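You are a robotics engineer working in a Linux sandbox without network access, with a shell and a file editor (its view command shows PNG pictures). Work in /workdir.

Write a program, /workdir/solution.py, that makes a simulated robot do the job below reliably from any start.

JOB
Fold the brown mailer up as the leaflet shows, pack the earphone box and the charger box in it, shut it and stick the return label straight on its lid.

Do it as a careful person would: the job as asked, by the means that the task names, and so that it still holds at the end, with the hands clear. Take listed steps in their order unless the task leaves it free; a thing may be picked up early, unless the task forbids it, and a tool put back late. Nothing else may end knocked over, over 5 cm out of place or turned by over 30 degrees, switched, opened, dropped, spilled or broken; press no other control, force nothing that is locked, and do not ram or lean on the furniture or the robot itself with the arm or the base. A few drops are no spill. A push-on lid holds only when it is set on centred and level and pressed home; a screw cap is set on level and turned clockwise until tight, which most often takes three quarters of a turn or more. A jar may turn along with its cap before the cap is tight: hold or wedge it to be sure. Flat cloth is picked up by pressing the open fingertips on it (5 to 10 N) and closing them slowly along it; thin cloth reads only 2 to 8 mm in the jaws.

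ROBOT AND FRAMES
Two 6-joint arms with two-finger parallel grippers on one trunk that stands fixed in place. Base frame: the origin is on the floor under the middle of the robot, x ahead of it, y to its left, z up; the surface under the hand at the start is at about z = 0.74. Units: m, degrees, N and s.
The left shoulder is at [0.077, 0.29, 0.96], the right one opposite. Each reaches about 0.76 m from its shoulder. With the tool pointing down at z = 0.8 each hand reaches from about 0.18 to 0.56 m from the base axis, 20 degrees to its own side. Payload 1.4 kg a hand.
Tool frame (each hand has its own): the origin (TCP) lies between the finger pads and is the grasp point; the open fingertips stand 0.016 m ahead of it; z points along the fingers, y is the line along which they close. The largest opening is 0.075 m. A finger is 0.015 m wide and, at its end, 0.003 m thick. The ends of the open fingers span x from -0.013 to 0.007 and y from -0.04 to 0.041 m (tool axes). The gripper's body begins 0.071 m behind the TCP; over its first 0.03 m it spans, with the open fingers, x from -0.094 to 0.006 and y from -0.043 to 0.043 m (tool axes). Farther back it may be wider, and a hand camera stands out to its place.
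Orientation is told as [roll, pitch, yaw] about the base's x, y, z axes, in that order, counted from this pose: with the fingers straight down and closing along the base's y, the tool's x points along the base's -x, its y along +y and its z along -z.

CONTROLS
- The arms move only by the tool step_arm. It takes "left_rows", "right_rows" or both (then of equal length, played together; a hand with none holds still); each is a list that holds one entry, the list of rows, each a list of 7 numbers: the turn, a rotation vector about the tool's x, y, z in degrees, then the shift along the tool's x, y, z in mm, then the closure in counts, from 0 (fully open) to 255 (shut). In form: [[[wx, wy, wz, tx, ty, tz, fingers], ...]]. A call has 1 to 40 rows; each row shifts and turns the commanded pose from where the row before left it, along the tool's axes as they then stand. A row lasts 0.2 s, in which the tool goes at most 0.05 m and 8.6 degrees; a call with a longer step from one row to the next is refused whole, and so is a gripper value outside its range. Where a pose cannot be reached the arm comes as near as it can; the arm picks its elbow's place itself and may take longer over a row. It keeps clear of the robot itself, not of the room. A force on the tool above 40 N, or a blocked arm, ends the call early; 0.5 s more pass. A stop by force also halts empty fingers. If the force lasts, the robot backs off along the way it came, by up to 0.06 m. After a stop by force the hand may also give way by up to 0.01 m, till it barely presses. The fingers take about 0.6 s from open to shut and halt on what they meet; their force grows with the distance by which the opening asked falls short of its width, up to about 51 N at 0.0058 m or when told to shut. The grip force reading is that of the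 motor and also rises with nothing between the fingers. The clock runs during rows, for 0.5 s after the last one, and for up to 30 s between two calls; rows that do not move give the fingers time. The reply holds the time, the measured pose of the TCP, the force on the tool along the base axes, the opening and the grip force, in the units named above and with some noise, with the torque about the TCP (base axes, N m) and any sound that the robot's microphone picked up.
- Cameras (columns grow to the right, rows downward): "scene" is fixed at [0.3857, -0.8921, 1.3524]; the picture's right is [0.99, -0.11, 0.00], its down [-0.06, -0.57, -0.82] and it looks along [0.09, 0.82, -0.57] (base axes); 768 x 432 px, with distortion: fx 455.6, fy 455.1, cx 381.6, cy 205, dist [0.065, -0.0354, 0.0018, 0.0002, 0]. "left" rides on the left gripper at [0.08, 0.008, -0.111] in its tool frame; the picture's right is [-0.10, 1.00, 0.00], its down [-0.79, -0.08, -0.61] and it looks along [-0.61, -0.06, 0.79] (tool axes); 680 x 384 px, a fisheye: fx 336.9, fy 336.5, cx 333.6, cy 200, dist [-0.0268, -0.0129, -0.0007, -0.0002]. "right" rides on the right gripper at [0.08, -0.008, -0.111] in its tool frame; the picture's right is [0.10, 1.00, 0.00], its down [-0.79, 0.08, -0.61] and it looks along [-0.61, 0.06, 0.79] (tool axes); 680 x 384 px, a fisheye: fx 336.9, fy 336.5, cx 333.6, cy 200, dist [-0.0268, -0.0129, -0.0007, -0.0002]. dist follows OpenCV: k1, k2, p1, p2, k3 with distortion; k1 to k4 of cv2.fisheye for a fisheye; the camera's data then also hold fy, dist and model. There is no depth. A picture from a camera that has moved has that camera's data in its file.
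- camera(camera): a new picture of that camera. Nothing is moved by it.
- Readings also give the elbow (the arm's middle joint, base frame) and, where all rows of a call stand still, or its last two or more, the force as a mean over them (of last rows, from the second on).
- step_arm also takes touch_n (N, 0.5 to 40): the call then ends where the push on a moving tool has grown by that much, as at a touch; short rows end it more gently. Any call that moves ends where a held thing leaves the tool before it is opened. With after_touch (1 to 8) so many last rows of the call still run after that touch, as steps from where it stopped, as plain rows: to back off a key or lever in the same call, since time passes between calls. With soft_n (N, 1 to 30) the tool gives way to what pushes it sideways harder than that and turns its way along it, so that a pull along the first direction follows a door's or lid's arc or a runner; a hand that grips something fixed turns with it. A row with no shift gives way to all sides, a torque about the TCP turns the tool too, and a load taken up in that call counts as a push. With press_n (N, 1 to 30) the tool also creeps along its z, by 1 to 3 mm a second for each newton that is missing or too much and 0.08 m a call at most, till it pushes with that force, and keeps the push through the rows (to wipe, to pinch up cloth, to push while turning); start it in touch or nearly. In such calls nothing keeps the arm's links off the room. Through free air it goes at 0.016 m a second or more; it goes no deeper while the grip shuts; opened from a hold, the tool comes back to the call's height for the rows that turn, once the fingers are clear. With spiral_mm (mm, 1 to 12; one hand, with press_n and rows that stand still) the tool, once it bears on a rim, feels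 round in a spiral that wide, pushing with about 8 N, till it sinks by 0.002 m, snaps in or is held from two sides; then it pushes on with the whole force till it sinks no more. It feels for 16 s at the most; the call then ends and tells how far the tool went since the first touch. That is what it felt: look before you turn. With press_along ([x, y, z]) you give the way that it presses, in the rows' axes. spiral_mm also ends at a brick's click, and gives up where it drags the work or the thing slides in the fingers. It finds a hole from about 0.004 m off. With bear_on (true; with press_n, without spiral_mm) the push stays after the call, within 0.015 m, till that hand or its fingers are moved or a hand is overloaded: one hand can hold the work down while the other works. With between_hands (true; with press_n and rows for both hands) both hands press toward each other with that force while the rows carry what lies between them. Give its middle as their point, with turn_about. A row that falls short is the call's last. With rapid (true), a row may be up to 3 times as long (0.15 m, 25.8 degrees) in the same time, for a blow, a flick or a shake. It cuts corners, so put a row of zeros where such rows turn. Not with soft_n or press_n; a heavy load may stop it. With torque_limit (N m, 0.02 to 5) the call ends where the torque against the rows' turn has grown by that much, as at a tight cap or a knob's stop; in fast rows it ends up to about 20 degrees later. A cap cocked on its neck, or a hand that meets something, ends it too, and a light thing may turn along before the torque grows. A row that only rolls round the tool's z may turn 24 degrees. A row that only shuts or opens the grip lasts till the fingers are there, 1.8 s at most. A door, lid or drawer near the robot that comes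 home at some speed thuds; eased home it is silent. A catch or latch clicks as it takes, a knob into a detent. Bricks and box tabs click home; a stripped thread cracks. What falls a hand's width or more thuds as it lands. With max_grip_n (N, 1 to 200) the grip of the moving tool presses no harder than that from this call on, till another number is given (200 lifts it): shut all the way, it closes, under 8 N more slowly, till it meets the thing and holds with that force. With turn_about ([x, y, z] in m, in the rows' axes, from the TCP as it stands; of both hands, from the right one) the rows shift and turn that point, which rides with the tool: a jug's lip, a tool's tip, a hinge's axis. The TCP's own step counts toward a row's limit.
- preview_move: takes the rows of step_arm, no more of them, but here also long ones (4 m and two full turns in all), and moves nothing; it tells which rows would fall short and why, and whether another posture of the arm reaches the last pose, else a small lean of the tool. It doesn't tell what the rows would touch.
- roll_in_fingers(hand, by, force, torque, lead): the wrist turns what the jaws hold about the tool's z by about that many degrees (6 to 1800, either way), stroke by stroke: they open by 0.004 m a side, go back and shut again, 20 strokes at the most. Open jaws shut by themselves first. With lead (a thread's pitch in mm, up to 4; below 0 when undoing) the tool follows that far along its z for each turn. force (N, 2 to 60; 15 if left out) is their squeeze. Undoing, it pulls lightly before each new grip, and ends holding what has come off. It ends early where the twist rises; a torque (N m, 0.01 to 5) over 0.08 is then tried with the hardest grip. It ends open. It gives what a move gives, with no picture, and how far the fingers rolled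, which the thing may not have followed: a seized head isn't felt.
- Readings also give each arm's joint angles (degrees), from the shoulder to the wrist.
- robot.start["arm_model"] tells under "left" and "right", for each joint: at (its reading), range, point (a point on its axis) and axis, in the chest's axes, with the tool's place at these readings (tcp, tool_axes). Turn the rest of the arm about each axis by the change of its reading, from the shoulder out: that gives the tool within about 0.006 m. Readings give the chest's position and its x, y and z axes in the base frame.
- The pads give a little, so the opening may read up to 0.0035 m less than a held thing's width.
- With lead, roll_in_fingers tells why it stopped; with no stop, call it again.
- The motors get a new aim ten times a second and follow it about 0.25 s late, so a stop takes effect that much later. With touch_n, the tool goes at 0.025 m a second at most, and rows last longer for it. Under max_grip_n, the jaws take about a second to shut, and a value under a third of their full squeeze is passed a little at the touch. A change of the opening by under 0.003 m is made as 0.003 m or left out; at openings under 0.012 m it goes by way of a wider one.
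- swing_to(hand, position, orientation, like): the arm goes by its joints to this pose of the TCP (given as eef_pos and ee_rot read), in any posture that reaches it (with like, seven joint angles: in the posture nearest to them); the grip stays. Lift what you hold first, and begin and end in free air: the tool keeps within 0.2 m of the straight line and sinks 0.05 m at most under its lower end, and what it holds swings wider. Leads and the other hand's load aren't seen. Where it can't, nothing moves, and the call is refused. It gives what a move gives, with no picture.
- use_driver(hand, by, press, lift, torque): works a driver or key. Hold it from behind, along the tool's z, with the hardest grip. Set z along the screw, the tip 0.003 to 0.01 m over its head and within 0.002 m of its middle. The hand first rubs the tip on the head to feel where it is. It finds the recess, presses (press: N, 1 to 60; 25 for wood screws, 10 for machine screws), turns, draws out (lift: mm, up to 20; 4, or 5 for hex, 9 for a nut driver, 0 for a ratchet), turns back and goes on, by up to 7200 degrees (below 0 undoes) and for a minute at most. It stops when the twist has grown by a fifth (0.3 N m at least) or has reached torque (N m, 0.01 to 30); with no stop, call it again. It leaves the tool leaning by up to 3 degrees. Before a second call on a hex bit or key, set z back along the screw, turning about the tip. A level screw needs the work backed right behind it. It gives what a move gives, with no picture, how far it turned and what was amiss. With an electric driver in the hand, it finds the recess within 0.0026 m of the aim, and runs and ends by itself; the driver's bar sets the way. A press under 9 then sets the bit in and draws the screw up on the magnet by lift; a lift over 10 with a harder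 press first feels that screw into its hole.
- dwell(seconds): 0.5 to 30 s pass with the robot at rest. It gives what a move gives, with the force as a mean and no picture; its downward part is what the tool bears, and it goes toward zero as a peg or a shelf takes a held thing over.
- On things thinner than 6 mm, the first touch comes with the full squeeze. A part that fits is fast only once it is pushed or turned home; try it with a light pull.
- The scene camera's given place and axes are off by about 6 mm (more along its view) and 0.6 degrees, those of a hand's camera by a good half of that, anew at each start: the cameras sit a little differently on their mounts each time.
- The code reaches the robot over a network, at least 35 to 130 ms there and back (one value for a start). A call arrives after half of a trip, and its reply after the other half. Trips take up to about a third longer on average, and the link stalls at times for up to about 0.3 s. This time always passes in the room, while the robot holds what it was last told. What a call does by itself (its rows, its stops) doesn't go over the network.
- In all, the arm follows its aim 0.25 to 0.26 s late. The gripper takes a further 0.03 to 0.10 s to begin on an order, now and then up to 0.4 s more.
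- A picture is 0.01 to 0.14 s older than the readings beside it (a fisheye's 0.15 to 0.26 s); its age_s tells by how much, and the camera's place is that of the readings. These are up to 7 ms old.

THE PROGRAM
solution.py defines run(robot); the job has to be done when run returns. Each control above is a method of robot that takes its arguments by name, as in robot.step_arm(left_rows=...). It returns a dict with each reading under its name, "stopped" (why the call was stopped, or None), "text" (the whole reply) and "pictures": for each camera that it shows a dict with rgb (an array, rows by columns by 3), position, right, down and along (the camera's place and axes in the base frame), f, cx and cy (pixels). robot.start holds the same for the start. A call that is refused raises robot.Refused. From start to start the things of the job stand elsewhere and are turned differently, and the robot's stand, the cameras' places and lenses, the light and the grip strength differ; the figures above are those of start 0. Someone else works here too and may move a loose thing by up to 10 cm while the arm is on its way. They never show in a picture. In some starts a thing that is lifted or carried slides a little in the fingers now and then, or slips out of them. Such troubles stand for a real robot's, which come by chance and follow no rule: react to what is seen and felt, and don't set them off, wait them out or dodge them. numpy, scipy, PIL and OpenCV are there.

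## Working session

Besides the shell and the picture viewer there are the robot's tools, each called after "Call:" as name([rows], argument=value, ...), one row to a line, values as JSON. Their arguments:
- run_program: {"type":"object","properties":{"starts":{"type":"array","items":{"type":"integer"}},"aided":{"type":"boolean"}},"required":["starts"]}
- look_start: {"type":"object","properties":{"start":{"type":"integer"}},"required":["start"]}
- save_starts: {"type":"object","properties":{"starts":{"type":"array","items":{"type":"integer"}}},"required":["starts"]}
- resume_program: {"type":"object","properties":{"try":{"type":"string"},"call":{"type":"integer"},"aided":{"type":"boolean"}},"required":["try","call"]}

Start 0 reads:
t: 0.0
left_eef_pos: [0.31, 0.1202, 0.9562]
left_ee_rot: [-0.6, -0.1, -0.2]
left_contact_force: [0.5, 0.2, 0.6]
left_ft_torque: [0.02, 0.0, 0.02]
left_opening: 0.075
left_grasp_force: 0.1
left_joint angles: [31.3, 15.8, 0.0, 92.0, 71.8, 89.6, 31.0]
left_elbow: [0.1378, 0.252, 1.2141]
right_eef_pos: [0.3048, -0.134, 0.9905]
right_ee_rot: [0.6, -0.2, 0.3]
right_contact_force: [-1.0, 0.4, -0.5]
right_ft_torque: [0.01, -0.02, -0.01]
right_opening: 0.075
right_grasp_force: 0.1
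right_joint angles: [29.7, 13.0, 0.0, 87.6, 79.0, 89.6, 29.4]
right_elbow: [0.1291, -0.261, 1.2171]
chest position: [-0.0, -0.0003, 0.9599]
chest axes: [[1.0, 0.0004, 0.0], [-0.0004, 1.0, 0.0], [0.0, 0.0, 1.0]]
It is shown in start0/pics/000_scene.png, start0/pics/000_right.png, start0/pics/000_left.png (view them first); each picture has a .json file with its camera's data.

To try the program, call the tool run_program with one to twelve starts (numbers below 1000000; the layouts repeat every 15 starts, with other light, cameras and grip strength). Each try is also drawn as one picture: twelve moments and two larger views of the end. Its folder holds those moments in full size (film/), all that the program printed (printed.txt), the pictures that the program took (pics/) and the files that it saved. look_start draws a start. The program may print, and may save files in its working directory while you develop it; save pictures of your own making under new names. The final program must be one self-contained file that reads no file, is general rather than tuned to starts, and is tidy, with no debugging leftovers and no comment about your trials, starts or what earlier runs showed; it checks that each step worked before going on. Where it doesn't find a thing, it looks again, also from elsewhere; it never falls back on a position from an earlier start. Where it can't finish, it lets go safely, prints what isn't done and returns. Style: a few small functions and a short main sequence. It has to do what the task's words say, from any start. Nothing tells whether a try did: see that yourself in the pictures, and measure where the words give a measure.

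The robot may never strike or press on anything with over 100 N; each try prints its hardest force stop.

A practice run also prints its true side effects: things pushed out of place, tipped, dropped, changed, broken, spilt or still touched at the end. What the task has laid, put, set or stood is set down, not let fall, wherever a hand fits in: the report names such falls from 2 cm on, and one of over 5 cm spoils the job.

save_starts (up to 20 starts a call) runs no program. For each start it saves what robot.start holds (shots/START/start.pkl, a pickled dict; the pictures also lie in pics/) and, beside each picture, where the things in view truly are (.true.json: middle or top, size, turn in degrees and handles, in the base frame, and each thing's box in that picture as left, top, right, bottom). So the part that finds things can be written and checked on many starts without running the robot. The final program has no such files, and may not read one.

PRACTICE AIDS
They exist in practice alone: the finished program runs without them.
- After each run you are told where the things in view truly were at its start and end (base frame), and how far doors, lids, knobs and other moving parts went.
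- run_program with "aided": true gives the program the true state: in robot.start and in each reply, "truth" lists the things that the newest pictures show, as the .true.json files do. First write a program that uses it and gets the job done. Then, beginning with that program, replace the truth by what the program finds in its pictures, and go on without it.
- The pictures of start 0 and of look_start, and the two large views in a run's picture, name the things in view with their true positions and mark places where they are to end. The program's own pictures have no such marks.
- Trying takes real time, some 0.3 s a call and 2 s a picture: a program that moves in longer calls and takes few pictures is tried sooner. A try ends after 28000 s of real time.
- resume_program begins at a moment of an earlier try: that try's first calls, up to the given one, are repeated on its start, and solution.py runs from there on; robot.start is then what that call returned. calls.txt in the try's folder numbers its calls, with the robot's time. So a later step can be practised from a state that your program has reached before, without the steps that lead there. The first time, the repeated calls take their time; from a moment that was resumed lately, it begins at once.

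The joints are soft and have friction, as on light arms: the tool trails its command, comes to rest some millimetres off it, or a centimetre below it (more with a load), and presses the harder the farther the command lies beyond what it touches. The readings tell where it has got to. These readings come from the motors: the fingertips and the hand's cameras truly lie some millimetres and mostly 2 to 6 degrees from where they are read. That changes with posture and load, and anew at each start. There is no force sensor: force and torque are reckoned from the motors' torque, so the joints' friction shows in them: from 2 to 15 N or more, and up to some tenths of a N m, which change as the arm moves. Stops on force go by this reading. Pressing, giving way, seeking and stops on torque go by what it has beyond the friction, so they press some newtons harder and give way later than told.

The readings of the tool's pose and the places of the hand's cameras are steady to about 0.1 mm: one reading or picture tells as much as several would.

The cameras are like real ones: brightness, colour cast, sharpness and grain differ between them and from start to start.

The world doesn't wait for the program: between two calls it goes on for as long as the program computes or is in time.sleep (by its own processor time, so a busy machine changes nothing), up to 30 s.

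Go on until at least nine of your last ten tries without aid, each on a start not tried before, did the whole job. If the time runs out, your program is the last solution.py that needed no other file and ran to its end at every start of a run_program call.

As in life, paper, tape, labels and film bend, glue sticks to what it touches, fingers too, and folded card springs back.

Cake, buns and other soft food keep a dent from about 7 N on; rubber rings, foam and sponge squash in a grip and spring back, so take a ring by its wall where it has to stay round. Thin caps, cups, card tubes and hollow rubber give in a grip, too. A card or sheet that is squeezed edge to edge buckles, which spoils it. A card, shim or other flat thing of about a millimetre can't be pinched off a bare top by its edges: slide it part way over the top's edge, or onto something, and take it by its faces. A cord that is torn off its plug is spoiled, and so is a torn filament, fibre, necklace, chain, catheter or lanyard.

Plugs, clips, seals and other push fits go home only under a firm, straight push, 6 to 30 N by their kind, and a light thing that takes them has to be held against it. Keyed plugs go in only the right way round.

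```bash
cd /workdir && ls -laR . | head -50 && nproc && free -g && python3 -c "import cv2, numpy, scipy; print(cv2.__version__, numpy.__version__, scipy.__version__)"
```

```text
.:
total 16
drwxr-xr-x  4 agent agent 4096 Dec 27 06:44 .
drwxr-xr-x 22 root  root  4096 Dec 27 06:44 ..
drwxr-xr-x  2 agent agent 4096 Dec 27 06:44 pics
drwxr-xr-x  3 agent agent 4096 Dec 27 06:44 start0

./pics:
total 8
drwxr-xr-x 2 agent agent 4096 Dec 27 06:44 .
drwxr-xr-x 4 agent agent 4096 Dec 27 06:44 ..

./start0:
total 12
drwxr-xr-x 3 agent agent 4096 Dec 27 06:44 .
drwxr-xr-x 4 agent agent 4096 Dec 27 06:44 ..
drwxr-xr-x 2 agent agent 4096 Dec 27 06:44 pics

./start0/pics:
total 1100
drwxr-xr-x 2 agent agent   4096 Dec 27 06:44 .
drwxr-xr-x 3 agent agent   4096 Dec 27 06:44 ..
-rw-r--r-- 1 agent agent    278 Jan  1  1970 000_left.json
-rw-r--r-- 1 agent agent 373709 Jan  1  1970 000_left.png
-rw-r--r-- 1 agent agent    277 Jan  1  1970 000_right.json
-rw-r--r-- 1 agent agent 320458 Jan  1  1970 000_right.png
-rw-r--r-- 1 agent agent    276 Jan  1  1970 000_scene.json
-rw-r--r-- 1 agent agent 404123 Jan  1  1970 000_scene.png
2
               total        used        free      shared  buff/cache   available
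Mem:               3           0           3           0           0           3
Swap:              0           0           0
4.12.0 2.3.5 1.16.1
```

View /workdir/start0/pics/000_scene.png

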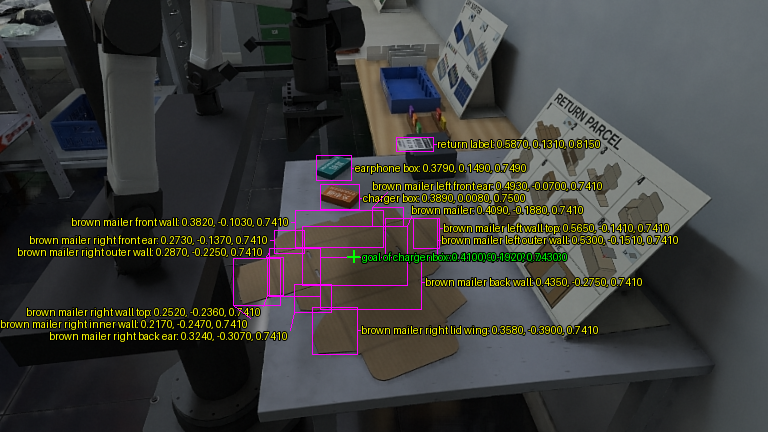

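View /workdir/start0/pics/000_right.png

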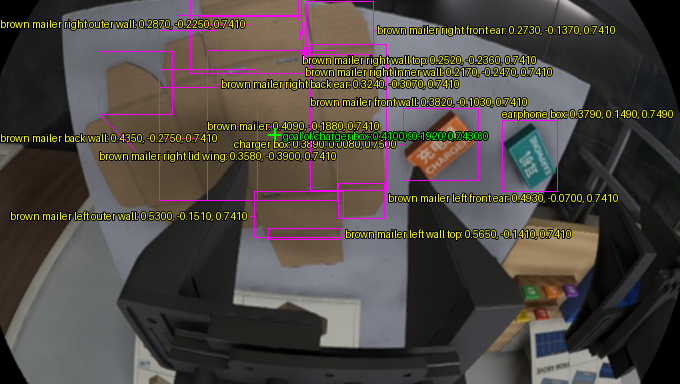

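View /workdir/start0/pics/000_left.png

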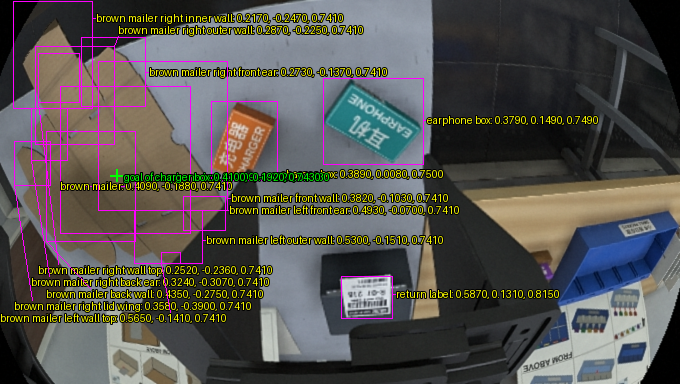

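Call:
save_starts(starts=[0,1,2,3,4,5,6,7,8,9,10,11,12,13,14])

```text
shots/0: start.pkl, pics/000_scene.true.json, pics/000_right.true.json, pics/000_left.true.json
shots/1: start.pkl, pics/000_scene.true.json, pics/000_right.true.json, pics/000_left.true.json
shots/2: start.pkl, pics/000_scene.true.json, pics/000_right.true.json, pics/000_left.true.json
shots/3: start.pkl, pics/000_scene.true.json, pics/000_right.true.json, pics/000_left.true.json
shots/4: start.pkl, pics/000_scene.true.json, pics/000_right.true.json, pics/000_left.true.json
shots/5: start.pkl, pics/000_scene.true.json, pics/000_right.true.json, pics/000_left.true.json
shots/6: start.pkl, pics/000_scene.true.json, pics/000_right.true.json, pics/000_left.true.json
shots/7: start.pkl, pics/000_scene.true.json, pics/000_right.true.json, pics/000_left.true.json
shots/8: start.pkl, pics/000_scene.true.json, pics/000_right.true.json, pics/000_left.true.json
shots/9: start.pkl, pics/000_scene.true.json, pics/000_right.true.json, pics/000_left.true.json
shots/10: start.pkl, pics/000_scene.true.json, pics/000_right.true.json, pics/000_left.true.json
shots/11: start.pkl, pics/000_scene.true.json, pics/000_right.true.json, pics/000_left.true.json
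shots/12: start.pkl, pics/000_scene.true.json, pics/000_right.true.json, pics/000_left.true.json
shots/13: start.pkl, pics/000_scene.true.json, pics/000_right.true.json, pics/000_left.true.json
shots/14: start.pkl, pics/000_scene.true.json, pics/000_right.true.json, pics/000_left.true.json
```

```bash
cd /workdir && cat start0/pics/*.json; ls -R shots | head -40
```

```text
{"position": [0.2285, 0.1287, 1.0659], "right": [0.1024, 0.9947, -0.0096], "down": [0.7862, -0.075, 0.6135], "along": [0.6095, -0.0705, -0.7897], "f": 336.9, "cx": 333.6, "cy": 200.0, "fy": 336.5, "dist": [-0.0268, -0.0129, -0.0007, -0.0002], "model": "fisheye", "age_s": 0.211}{"position": [0.2242, -0.1437, 1.1011], "right": [-0.1007, 0.9948, 0.0095], "down": [0.7857, 0.0736, 0.6142], "along": [0.6104, 0.0693, -0.789], "f": 336.9, "cx": 333.6, "cy": 200.0, "fy": 336.5, "dist": [-0.0268, -0.0129, -0.0007, -0.0002], "model": "fisheye", "age_s": 0.221}{"position": [0.3857, -0.8921, 1.3524], "right": [0.9935, -0.1136, 0.0], "down": [-0.0647, -0.5664, -0.8216], "along": [0.0933, 0.8163, -0.5701], "f": 455.6, "cx": 381.6, "cy": 205.0, "fy": 455.1, "dist": [0.065, -0.0354, 0.0018, 0.0002, 0], "model": "radial", "age_s": 0.046}shots:
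0
1
10
11
12
13
14
2
3
4
5
6
7
8
9

shots/0:
pics
start.pkl

shots/0/pics:
000_left.json
000_left.png
000_left.true.json
000_right.json
000_right.png
000_right.true.json
000_scene.json
000_scene.png
000_scene.true.json

shots/1:
pics
start.pkl

shots/1/pics:
000_left.json
000_left.png
000_left.true.json
```

```bash
cd /workdir && python3 -c "
import json,pickle
d=json.load(open('shots/0/pics/000_scene.true.json'))
print(type(d))
for t in (d if isinstance(d,list) else d.items()): print(t)
s=pickle.load(open('shots/0/start.pkl','rb'))
for k,v in s.items():
    if k!='pictures': print(k,':',v)
print({k:(v if k!='rgb' else v.shape) for k,v in s['pictures']['scene'].items()})
"
python3 -c "
import cv2,numpy as np
ims=[cv2.imread(f'/workdir/shots/{i}/pics/000_scene.png') for i in range(15)]
for k in range(3):
    sub=ims[k*6:(k+1)*6]
    while len(sub)<6: sub.append(np.zeros_like(ims[0]))
    cv2.imwrite(f'/workdir/pics/m{k}.png',np.vstack([np.hstack(sub[j*2:j*2+2]) for j in range(3)]))
"
```

```text
<class 'dict'>
('time_s', 0.0)
('things', [{'name': 'brown mailer', 'centre': [0.409, -0.188, 0.741], 'size': [0.186, 0.113, 0.003], 'yaw': -163.0, 'tilt': 0, 'foot_top_z': [0.74, 0.743], 'box': [302, 226, 407, 285]}, {'name': 'earphone box', 'centre': [0.379, 0.149, 0.749], 'size': [0.088, 0.05, 0.018], 'yaw': -128.0, 'tilt': 0, 'foot_top_z': [0.74, 0.758], 'box': [316, 155, 351, 180]}, {'name': 'brown mailer inside', 'top': [0.41, -0.192, 0.743], 'size': [0.142, 0.086], 'yaw': -163.0}, {'name': 'charger box', 'centre': [0.389, 0.008, 0.75], 'size': [0.08, 0.046, 0.02], 'yaw': 146.0, 'tilt': 0, 'foot_top_z': [0.74, 0.76], 'box': [320, 184, 359, 209]}, {'name': 'return label', 'centre': [0.587, 0.131, 0.815], 'size': [0.06, 0.085, 0.0], 'yaw': -89.0, 'tilt': 0, 'foot_top_z': [0.814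, 0.816], 'box': [396, 137, 433, 151]}, {'name': 'brown mailer right front ear', 'centre': [0.273, -0.137, 0.741], 'handles': [[0.255, -0.147, 0.741]], 'moves': 'turns', 'axis': [-0.29, 0.96, 0.0], 'pivot': [0.296, -0.128, 0.741], 'now': -0.0, 'shut_open': [90.0, 0.0], 'box': [274, 230, 304, 253]}, {'name': 'brown mailer front wall', 'centre': [0.382, -0.103, 0.741], 'moves': 'turns', 'axis': [0.96, 0.29, 0.0], 'pivot': [0.392, -0.134, 0.741], 'now': 0.0, 'shut_open': [90.0, 0.0], 'box': [295, 210, 383, 247]}, {'name': 'brown mailer right outer wall', 'centre': [0.287, -0.225, 0.741], 'moves': 'turns', 'axis': [-0.29, 0.96, 0.0], 'pivot': [0.319, -0.216, 0.741], 'now': -0.0, 'shut_open': [90.0, 0.0], 'box': [269, 248, 320, 296]}, {'name': 'brown mailer right wall top', 'centre': [0.252, -0.236, 0.741], 'moves': 'turns', 'axis': [-0.29, 0.96, 0.0], 'pivot': [0.255, -0.235, 0.741], 'now': -0.0, 'shut_open': [90.0, 0.0], 'box': [267, 257, 283, 295]}, {'name': 'brown mailer right inner wall', 'centre': [0.217, -0.247, 0.741], 'handles': [[0.193, -0.254, 0.741]], 'moves': 'turns', 'axis': [-0.29, 0.96, 0.0], 'pivot': [0.249, -0.237, 0.741], 'now': -0.0, 'shut_open': [90.0, 0.0], 'box': [233, 258, 280, 305]}, {'name': 'brown mailer right back ear', 'centre': [0.324, -0.307, 0.741], 'handles': [[0.305, -0.309, 0.741]], 'moves': 'turns', 'axis': [-0.29, 0.96, 0.0], 'pivot': [0.349, -0.301, 0.741], 'now': 0.0, 'shut_open': [90.0, 0.0], 'box': [294, 284, 331, 312]}, {'name': 'brown mailer back wall', 'centre': [0.435, -0.275, 0.741], 'moves': 'turns', 'axis': [-0.96, -0.29, 0.0], 'pivot': [0.425, -0.242, 0.741], 'now': -0.0, 'shut_open': [90.0, 0.0], 'box': [320, 257, 421, 309]}, {'name': 'brown mailer left front ear', 'centre': [0.493, -0.07, 0.741], 'handles': [[0.512, -0.068, 0.741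]], 'moves': 'turns', 'axis': [0.29, -0.96, 0.0], 'pivot': [0.468, -0.075, 0.741], 'now': -0.0, 'shut_open': [90.0, 0.0], 'box': [372, 207, 403, 226]}, {'name': 'brown mailer left outer wall', 'centre': [0.53, -0.151, 0.741], 'moves': 'turns', 'axis': [0.29, -0.96, 0.0], 'pivot': [0.498, -0.161, 0.741], 'now': -0.0, 'shut_open': [90.0, 0.0], 'box': [385, 218, 437, 257]}, {'name': 'brown mailer right lid wing', 'centre': [0.358, -0.39, 0.741], 'handles': [[0.338, -0.408, 0.741]], 'moves': 'turns', 'axis': [-0.29, 0.96, 0.0], 'pivot': [0.382, -0.381, 0.741], 'now': 0.0, 'shut_open': [90.0, 0.0], 'box': [312, 307, 357, 354]}, {'name': 'brown mailer left wall top', 'centre': [0.565, -0.141, 0.741], 'moves': 'turns', 'axis': [0.29, -0.96, 0.0], 'pivot': [0.562, -0.142, 0.741], 'now': 0.0, 'shut_open': [90.0, 0.0], 'box': [413, 218, 439, 248]}])
stopped : None
text : t: 0.0
left_eef_pos: [0.31, 0.1202, 0.9562]
left_ee_rot: [-0.6, -0.1, -0.2]
left_contact_force: [0.5, 0.2, 0.6]
left_ft_torque: [0.02, 0.0, 0.02]
left_opening: 0.075
left_grasp_force: 0.1
left_joint angles: [31.3, 15.8, 0.0, 92.0, 71.8, 89.6, 31.0]
left_elbow: [0.1378, 0.252, 1.2141]
right_eef_pos: [0.3048, -0.134, 0.9905]
right_ee_rot: [0.6, -0.2, 0.3]
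right_contact_force: [-1.0, 0.4, -0.5]
right_ft_torque: [0.01, -0.02, -0.01]
right_opening: 0.075
right_grasp_force: 0.1
right_joint angles: [29.7, 13.0, 0.0, 87.6, 79.0, 89.6, 29.4]
right_elbow: [0.1291, -0.261, 1.2171]
chest position: [-0.0, -0.0003, 0.9599]
chest axes: [[1.0, 0.0004, 0.0], [-0.0004, 1.0, 0.0], [0.0, 0.0, 1.0]]
t : 0.0
left_eef_pos : [0.31, 0.1202, 0.9562]
left_ee_rot : [-0.6, -0.1, -0.2]
left_contact_force : [0.5, 0.2, 0.6]
left_ft_torque : [0.02, 0.0, 0.02]
left_opening : 0.075
left_grasp_force : 0.1
left_joint angles : [31.3, 15.8, 0.0, 92.0, 71.8, 89.6, 31.0]
left_elbow : [0.1378, 0.252, 1.2141]
right_eef_pos : [0.3048, -0.134, 0.9905]
right_ee_rot : [0.6, -0.2, 0.3]
right_contact_force : [-1.0, 0.4, -0.5]
right_ft_torque : [0.01, -0.02, -0.01]
right_opening : 0.075
right_grasp_force : 0.1
right_joint angles : [29.7, 13.0, 0.0, 87.6, 79.0, 89.6, 29.4]
right_elbow : [0.1291, -0.261, 1.2171]
chest position : [-0.0, -0.0003, 0.9599]
chest axes : [[1.0, 0.0004, 0.0], [-0.0004, 1.0, 0.0], [0.0, 0.0, 1.0]]
arm_model : {'left': {'at': [31.27, 15.75, 0.0, 92.03, 71.84, 89.58, 31.03], 'range': [[-148.0, 173.0], [-88.0, 118.0], [0.0, 0.0], [2.0, 175.0], [-88.0, 88.0], [2.0, 178.0], [-118.0, 118.0]], 'point': [[0.06, 0.3, -0.0409], [0.0771, 0.2896, 0.0], [0.0771, 0.2896, 0.0], [0.1383, 0.2524, 0.2541], [0.3534, 0.1218, 0.2364], [0.3876, 0.1011, 0.1626], [0.3539, 0.1212, 0.1271]], 'axis': [[0.0, 0.0, -1.0], [0.5191, 0.8547, 0.0], [0.0, 0.0, 0.0], [0.5191, 0.8547, 0.0], [0.5191, 0.8547, 0.0], [0.8547, -0.5191, 0.0065], [-0.0018, 0.0096, 1.0]], 'slides': [False, False, False, False, False, False, False], 'tcp': [0.3101, 0.1201, -0.004], 'tool_axes': [[-1.0, 0.0041, -0.0018], [0.0041, 0.9999, -0.0096], [0.0018, -0.0096, -1.0]]}, 'right': {'at': [29.68, 13.03, 0.0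, 87.59, 78.97, 89.6, 29.45], 'range': [[-148.0, 173.0], [-88.0, 118.0], [0.0, 0.0], [2.0, 175.0], [-88.0, 88.0], [2.0, 178.0], [-118.0, 118.0]], 'point': [[0.06, -0.3, -0.0409], [0.0774, -0.2901, 0.0], [0.0774, -0.2901, 0.0], [0.1291, -0.2606, 0.2572], [0.3479, -0.1359, 0.271], [0.3827, -0.1161, 0.1973], [0.3484, -0.1353, 0.1617]], 'axis': [[0.0, 0.0, 1.0], [-0.4952, 0.8688, 0.0], [0.0, 0.0, 0.0], [-0.4952, 0.8688, 0.0], [-0.4952, 0.8688, 0.0], [-0.8688, -0.4952, -0.0072], [0.0028, 0.0097, -1.0]], 'slides': [False, False, False, False, False, False, False], 'tcp': [0.3048, -0.1342, 0.0306], 'tool_axes': [[-1.0, -0.0041, -0.0028], [-0.0041, 0.9999, 0.0096], [0.0028, 0.0097, -1.0]]}}
{'position': array([ 0.3857, -0.8921,  1.3524]), 'right': array([ 0.9935, -0.1136,  0.    ]), 'down': array([-0.0647, -0.5664, -0.8216]), 'along': array([ 0.0933,  0.8163, -0.5701]), 'f': 455.6, 'cx': 381.6, 'cy': 205.0, 'fy': 455.1, 'dist': array([ 0.065 , -0.0354,  0.0018,  0.0002,  0.    ]), 'model': 'radial', 'age_s': 0.046, 'rgb': (432, 768, 3)}
```

View /workdir/pics/m0.png

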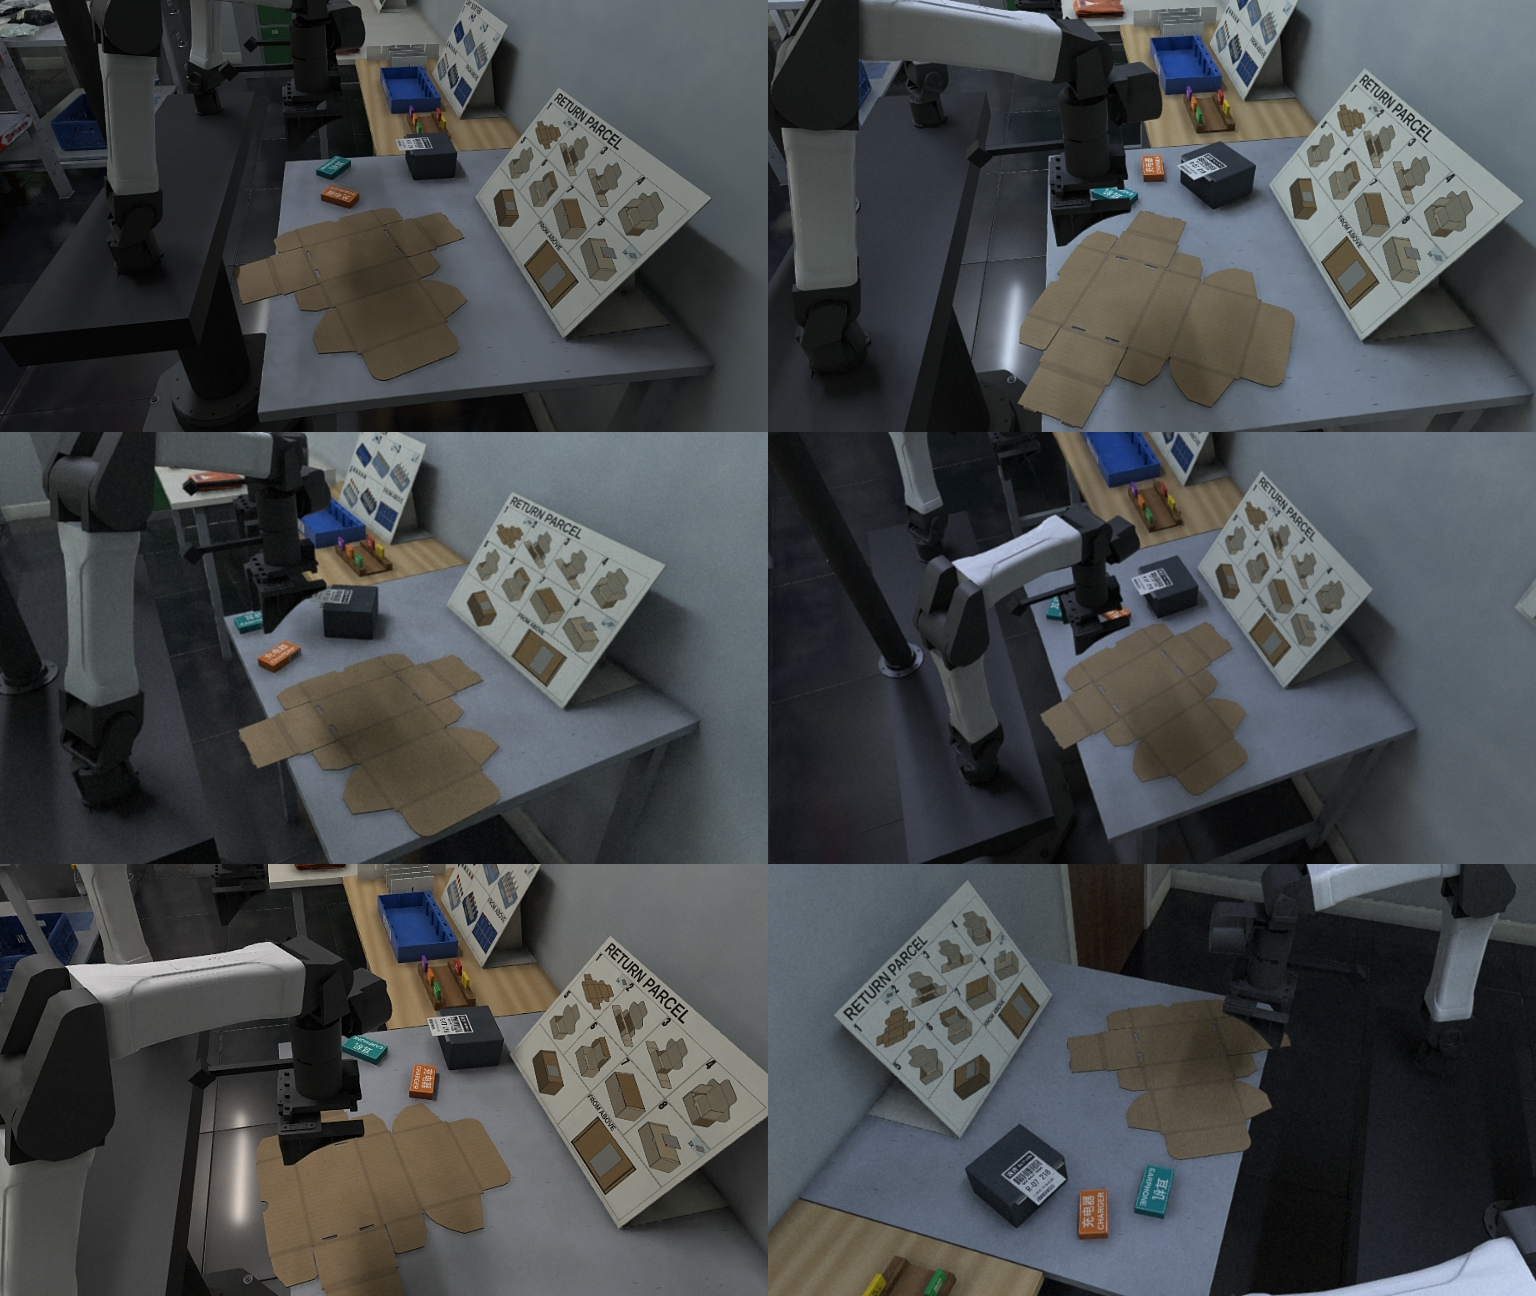

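View /workdir/pics/m1.png

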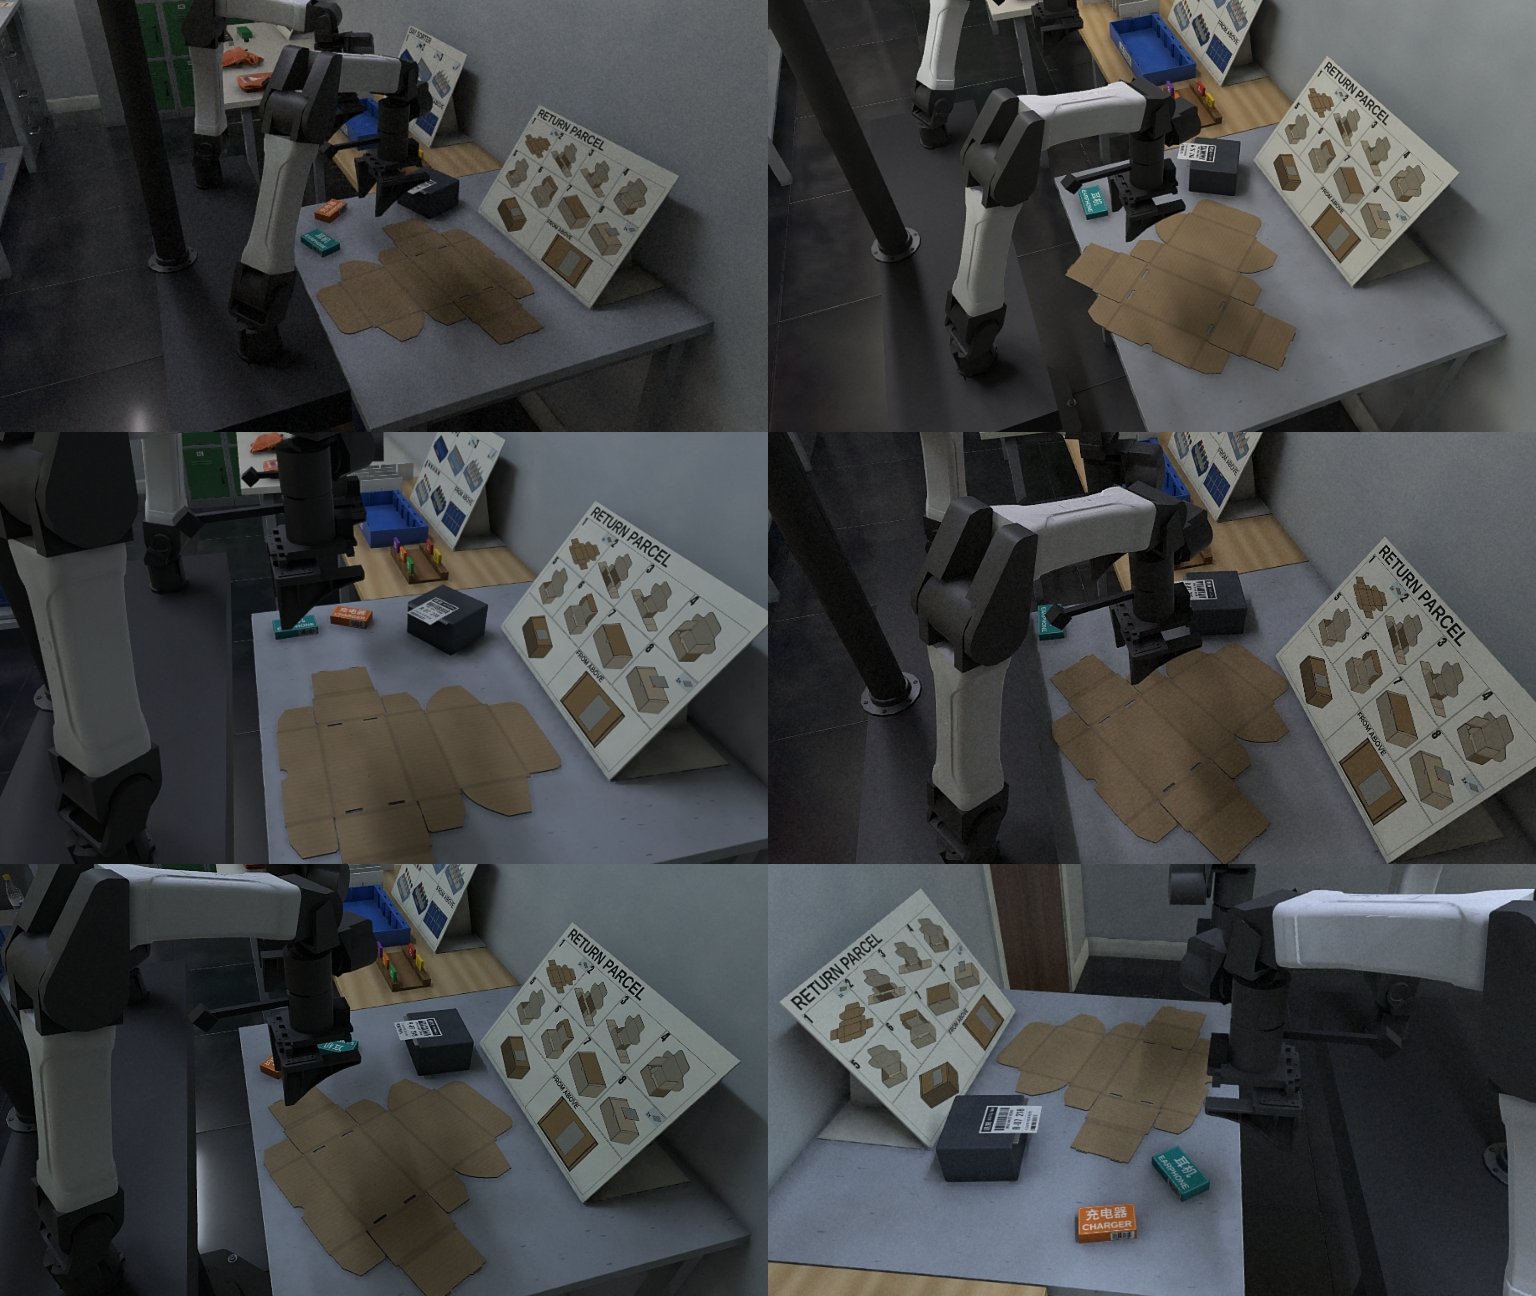

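View /workdir/pics/m2.png

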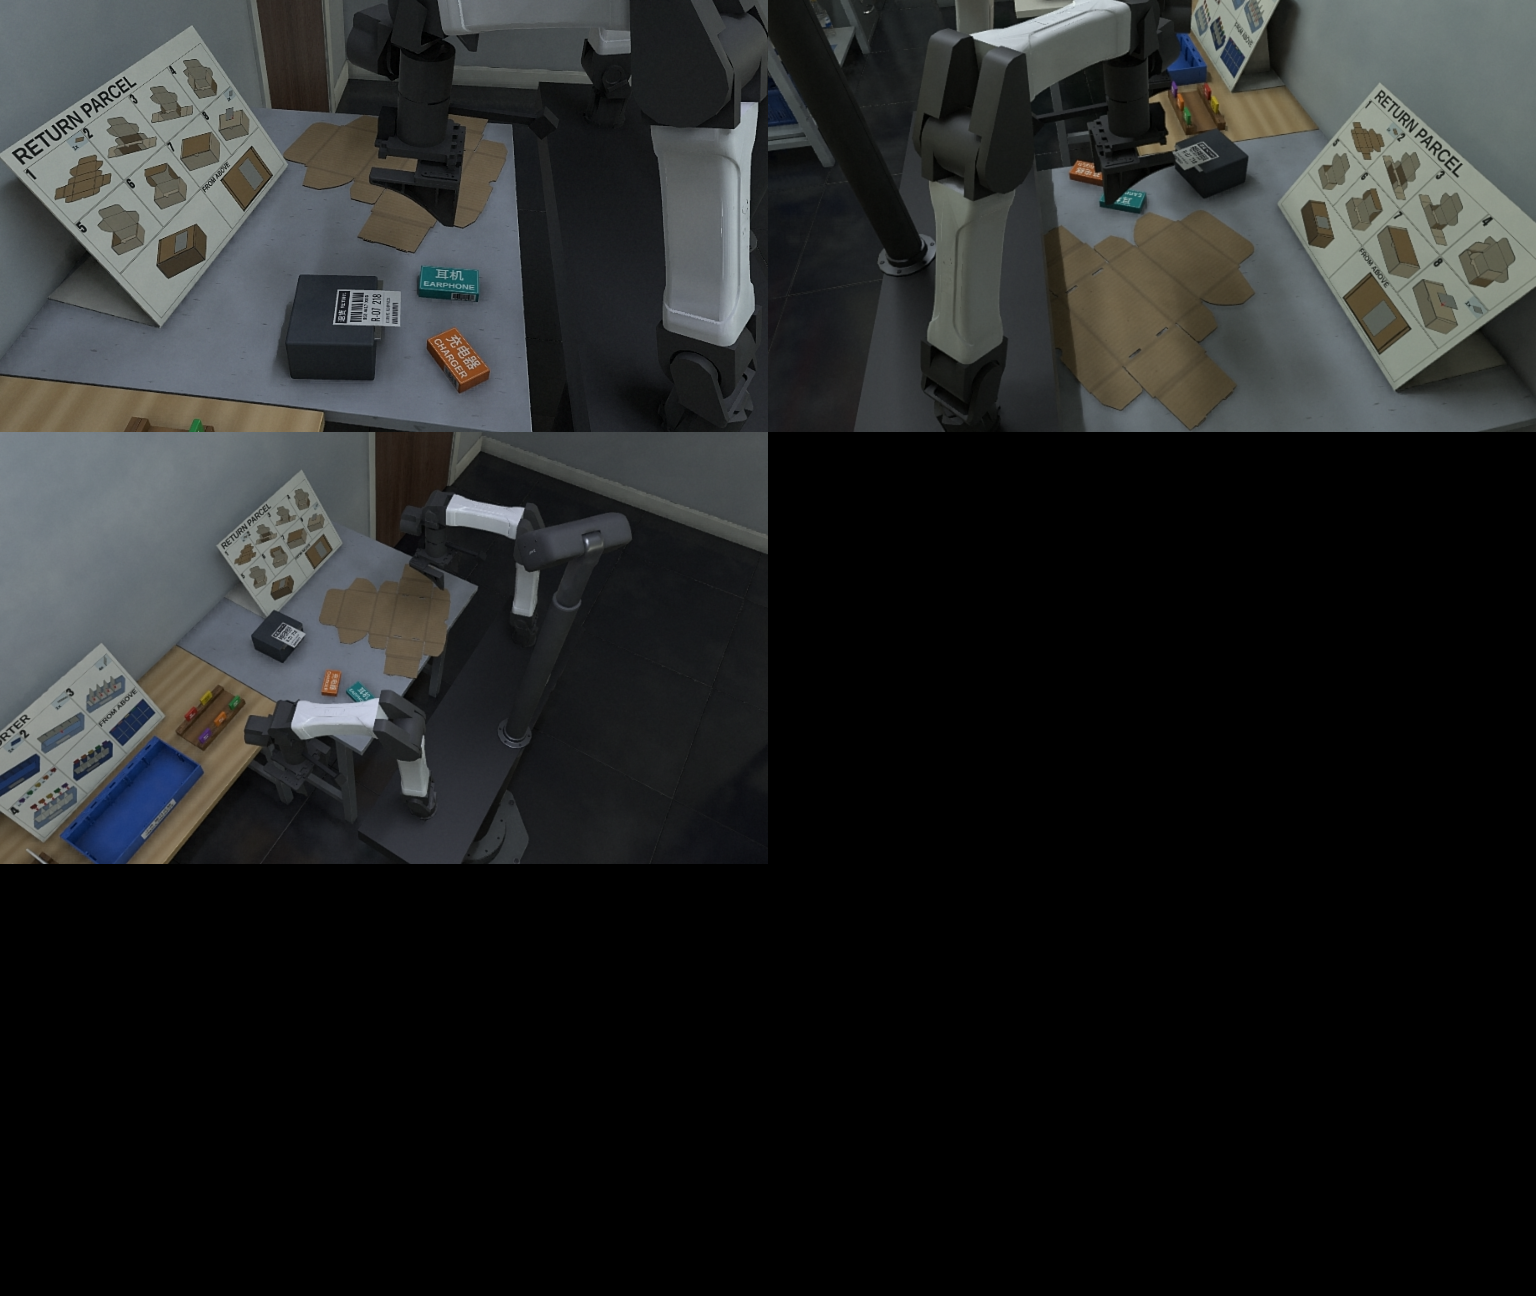

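```bash
cd /workdir && python3 -c "
import json,pickle
for i in range(15):
    T={}
    for c in ['scene','left','right']:
        for t in json.load(open(f'shots/{i}/pics/000_{c}.true.json'))['things']: T[t['name']]=t
    s=pickle.load(open(f'shots/{i}/start.pkl','rb'))
    print(i,'cam',s['pictures']['scene']['position'], s['pictures']['scene']['f'], s['left_eef_pos'],s['right_eef_pos'],s['chest position'])
    for n in ['brown mailer','earphone box','charger box','return label']:
        t=T.get(n)
        if t: print('   ',n,t['centre'],t['size'],t['yaw'])
    print('    ',T['brown mailer inside'], [n for n in T if not n.startswith('brown') and n not in ['earphone box','charger box','return label']], len(T))
"
```

```text
0 cam [ 0.3857 -0.8921  1.3524] 455.6 [0.31, 0.1202, 0.9562] [0.3048, -0.134, 0.9905] [-0.0, -0.0003, 0.9599]
    brown mailer [0.409, -0.188, 0.741] [0.186, 0.113, 0.003] -163.0
    earphone box [0.379, 0.149, 0.749] [0.088, 0.05, 0.018] -128.0
    charger box [0.389, 0.008, 0.75] [0.08, 0.046, 0.02] 146.0
    return label [0.587, 0.131, 0.815] [0.06, 0.085, 0.0] -89.0
     {'name': 'brown mailer inside', 'top': [0.41, -0.192, 0.743], 'size': [0.142, 0.086], 'yaw': -163.0} [] 16
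1 cam [ 0.3861 -0.758   1.4171] 517.5 [0.2634, 0.461, 0.9785] [0.3453, -0.1898, 0.9558] [0.0001, 0.0001, 0.96]
    brown mailer [0.421, -0.155, 0.741] [0.186, 0.113, 0.003] -119.0
    earphone box [0.441, 0.123, 0.749] [0.088, 0.05, 0.018] 139.0
    charger box [0.536, 0.212, 0.75] [0.08, 0.046, 0.02] 85.0
    return label [0.625, 0.112, 0.815] [0.06, 0.085, 0.0] -64.0
     {'name': 'brown mailer inside', 'top': [0.424, -0.157, 0.743], 'size': [0.142, 0.086], 'yaw': -119.0} [] 16
2 cam [ 0.1642 -0.8676  1.3881] 528.2 [0.3583, 0.1648, 0.9562] [0.3096, -0.1208, 0.9564] [0.0, 0.0, 0.9599]
    brown mailer [0.476, -0.173, 0.741] [0.186, 0.113, 0.003] -176.0
    earphone box [0.359, 0.197, 0.749] [0.088, 0.05, 0.018] 2.0
    charger box [0.368, 0.036, 0.75] [0.08, 0.046, 0.02] 29.0
    return label [0.52, 0.122, 0.815] [0.06, 0.085, 0.0] -121.0
     {'name': 'brown mailer inside', 'top': [0.477, -0.177, 0.743], 'size': [0.142, 0.086], 'yaw': -176.0} ['label feeder'] 16
3 cam [ 0.1704 -0.8659  1.8773] 599.1 [0.2719, 0.4483, 0.9568] [0.2846, -0.174, 1.0117] [0.0, -0.0003, 0.9601]
    brown mailer [0.429, -0.144, 0.741] [0.186, 0.113, 0.003] -165.0
    earphone box [0.317, 0.134, 0.749] [0.088, 0.05, 0.018] 61.0
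    charger box [0.433, 0.066, 0.75] [0.08, 0.046, 0.02] 119.0
    return label [0.537, 0.072, 0.815] [0.06, 0.085, 0.0] -86.0
     {'name': 'brown mailer inside', 'top': [0.43, -0.148, 0.743], 'size': [0.142, 0.086], 'yaw': -165.0} [] 16
4 cam [ 0.3732 -0.5485  1.4745] 514.3 [0.2244, 0.5014, 1.0011] [0.3246, -0.0829, 0.9567] [-0.0001, -0.0, 0.96]
    brown mailer [0.382, -0.039, 0.741] [0.186, 0.113, 0.003] -83.0
    earphone box [0.483, 0.298, 0.749] [0.088, 0.05, 0.018] 139.0
    charger box [0.584, 0.175, 0.75] [0.08, 0.046, 0.02] -110.0
    return label [0.659, 0.264, 0.815] [0.06, 0.085, 0.0] -93.0
     {'name': 'brown mailer inside', 'top': [0.386, -0.039, 0.743], 'size': [0.142, 0.086], 'yaw': -83.0} [] 16
5 cam [0.3346 0.5538 1.6459] 599.1 [0.2941, 0.4133, 0.9539] [0.3328, -0.2104, 0.9554] [-0.0002, -0.0, 0.9599]
    brown mailer [0.533, -0.334, 0.741] [0.186, 0.113, 0.003] 27.0
    earphone box [0.476, 0.034, 0.749] [0.088, 0.05, 0.018] 94.0
    charger box [0.56, 0.105, 0.75] [0.08, 0.046, 0.02] -70.0
    return label [0.658, 0.105, 0.815] [0.06, 0.085, 0.0] -112.0
     {'name': 'brown mailer inside', 'top': [0.532, -0.33, 0.743], 'size': [0.142, 0.086], 'yaw': 27.0} [] 16
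6 cam [-0.0111 -1.0227  1.5059] 599.1 [0.2885, 0.1679, 1.0024] [0.3221, -0.082, 0.9565] [0.0001, -0.0001, 0.96]
    brown mailer [0.508, -0.089, 0.741] [0.186, 0.113, 0.003] 97.0
    earphone box [0.27, 0.118, 0.749] [0.088, 0.05, 0.018] -70.0
    charger box [0.336, 0.248, 0.75] [0.08, 0.046, 0.02] 39.0
    return label [0.543, 0.187, 0.815] [0.06, 0.085, 0.0] -68.0
     {'name': 'brown mailer inside', 'top': [0.504, -0.089, 0.743], 'size': [0.142, 0.086], 'yaw': 97.0} [] 16
7 cam [ 0.1589 -0.8866  1.7298] 599.1 [0.3553, 0.4796, 0.9557] [0.3531, -0.175, 0.9565] [0.0001, 0.0001, 0.9601]
    brown mailer [0.441, -0.231, 0.741] [0.186, 0.113, 0.003] -48.0
    earphone box [0.361, 0.089, 0.749] [0.088, 0.05, 0.018] -93.0
    charger box [0.452, 0.084, 0.75] [0.08, 0.046, 0.02] 148.0
    return label [0.624, 0.099, 0.815] [0.06, 0.085, 0.0] -120.0
     {'name': 'brown mailer inside', 'top': [0.444, -0.228, 0.743], 'size': [0.142, 0.086], 'yaw': -48.0} [] 16
8 cam [ 0.2386 -0.6773  1.3482] 533.9 [0.3255, 0.2247, 0.9554] [0.2584, -0.093, 1.0135] [-0.0001, 0.0001, 0.96]
    brown mailer [0.346, -0.119, 0.741] [0.186, 0.113, 0.003] -91.0
    earphone box [0.285, 0.273, 0.749] [0.088, 0.05, 0.018] 2.0
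    charger box [0.406, 0.283, 0.75] [0.08, 0.046, 0.02] -30.0
    return label [0.547, 0.166, 0.815] [0.06, 0.085, 0.0] -59.0
     {'name': 'brown mailer inside', 'top': [0.35, -0.119, 0.743], 'size': [0.142, 0.086], 'yaw': -91.0} ['label feeder'] 16
9 cam [ 0.1903 -0.6646  1.5659] 566.5 [0.305, 0.1384, 0.9557] [0.3135, -0.1155, 0.9558] [-0.0001, -0.0, 0.9601]
    brown mailer [0.342, -0.126, 0.741] [0.186, 0.113, 0.003] -66.0
    earphone box [0.225, 0.214, 0.749] [0.088, 0.05, 0.018] -97.0
    charger box [0.411, 0.144, 0.75] [0.08, 0.046, 0.02] -121.0
    return label [0.518, 0.157, 0.815] [0.06, 0.085, 0.0] -102.0
     {'name': 'brown mailer inside', 'top': [0.345, -0.124, 0.743], 'size': [0.142, 0.086], 'yaw': -66.0} [] 16
10 cam [ 0.2842 -0.6918  1.4466] 527.7 [0.3156, 0.1078, 0.985] [0.3096, -0.1267, 0.9564] [-0.0, -0.0, 0.96]
    brown mailer [0.415, -0.157, 0.741] [0.186, 0.113, 0.003] -68.0
    earphone box [0.439, 0.178, 0.749] [0.088, 0.05, 0.018] 146.0
    charger box [0.324, 0.158, 0.75] [0.08, 0.046, 0.02] -137.0
    return label [0.598, 0.109, 0.815] [0.06, 0.085, 0.0] -95.0
     {'name': 'brown mailer inside', 'top': [0.419, -0.155, 0.743], 'size': [0.142, 0.086], 'yaw': -68.0} [] 16
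11 cam [0.3777 0.5587 1.4209] 577.1 [0.2692, 0.0403, 0.957] [0.3034, -0.2513, 0.955] [0.0001, 0.0, 0.96]
    brown mailer [0.47, -0.292, 0.741] [0.186, 0.113, 0.003] -104.0
    earphone box [0.393, -0.038, 0.749] [0.088, 0.05, 0.018] 127.0
    charger box [0.489, 0.068, 0.75] [0.08, 0.046, 0.02] -168.0
    return label [0.656, -0.058, 0.815] [0.06, 0.085, 0.0] -83.0
     {'name': 'brown mailer inside', 'top': [0.474, -0.293, 0.743], 'size': [0.142, 0.086], 'yaw': -104.0} [] 16
12 cam [0.3191 0.6736 1.3959] 592.2 [0.3186, 0.0927, 0.9563] [0.3028, -0.252, 1.0268] [-0.0, 0.0001, 0.96]
    brown mailer [0.357, -0.269, 0.741] [0.186, 0.113, 0.003] -105.0
    earphone box [0.309, 0.036, 0.749] [0.088, 0.05, 0.018] -179.0
    charger box [0.291, 0.173, 0.75] [0.08, 0.046, 0.02] 126.0
    return label [0.413, 0.158, 0.815] [0.06, 0.085, 0.0] -84.0
     {'name': 'brown mailer inside', 'top': [0.361, -0.27, 0.743], 'size': [0.142, 0.086], 'yaw': -105.0} ['label feeder'] 16
13 cam [ 0.2178 -0.646   1.5066] 526.0 [0.3329, 0.2127, 0.9554] [0.271, -0.0398, 0.995] [-0.0001, -0.0002, 0.96]
    brown mailer [0.267, -0.1, 0.741] [0.186, 0.113, 0.003] -60.0
    earphone box [0.33, 0.166, 0.749] [0.088, 0.05, 0.018] 152.0
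    charger box [0.275, 0.266, 0.75] [0.08, 0.046, 0.02] 148.0
    return label [0.49, 0.195, 0.815] [0.06, 0.085, 0.0] -73.0
     {'name': 'brown mailer inside', 'top': [0.27, -0.098, 0.743], 'size': [0.142, 0.086], 'yaw': -60.0} ['label feeder'] 16
14 cam [-0.1373  0.8187  2.2926] 599.1 [0.2935, 0.4137, 0.954] [0.3031, -0.2536, 1.0212] [0.0001, -0.0001, 0.96]
    brown mailer [0.425, -0.273, 0.741] [0.186, 0.113, 0.003] -68.0
    earphone box [0.393, 0.068, 0.749] [0.088, 0.05, 0.018] 163.0
    charger box [0.495, 0.078, 0.75] [0.08, 0.046, 0.02] 115.0
    return label [0.678, 0.036, 0.815] [0.06, 0.085, 0.0] -88.0
     {'name': 'brown mailer inside', 'top': [0.429, -0.272, 0.743], 'size': [0.142, 0.086], 'yaw': -68.0} [] 16
```

```bash
cd /workdir && python3 -c "
import cv2,numpy as np
im=cv2.imread('shots/12/pics/000_scene.png')
src=np.float32([[-5,163],[191,26],[289,168],[160,326]])
W,H=1400,1000
M=cv2.getPerspectiveTransform(src,np.float32([[0,0],[W,0],[W,H],[0,H]]))
a=cv2.warpPerspective(im,M,(W,H),flags=cv2.INTER_CUBIC)
cv2.imwrite('pics/leaf12.png',cv2.convertScaleAbs(a,alpha=1.5))
im=cv2.imread('shots/4/pics/000_scene.png')
src=np.float32([[609,72],[800,205],[621,364],[511,190]])
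M=cv2.getPerspectiveTransform(src,np.float32([[0,0],[W,0],[W,H],[0,H]]))
a=cv2.warpPerspective(im,M,(W,H),flags=cv2.INTER_CUBIC)
cv2.imwrite('pics/leaf4.png',cv2.convertScaleAbs(a,alpha=1.5))
"
```

```text
(no output)
```

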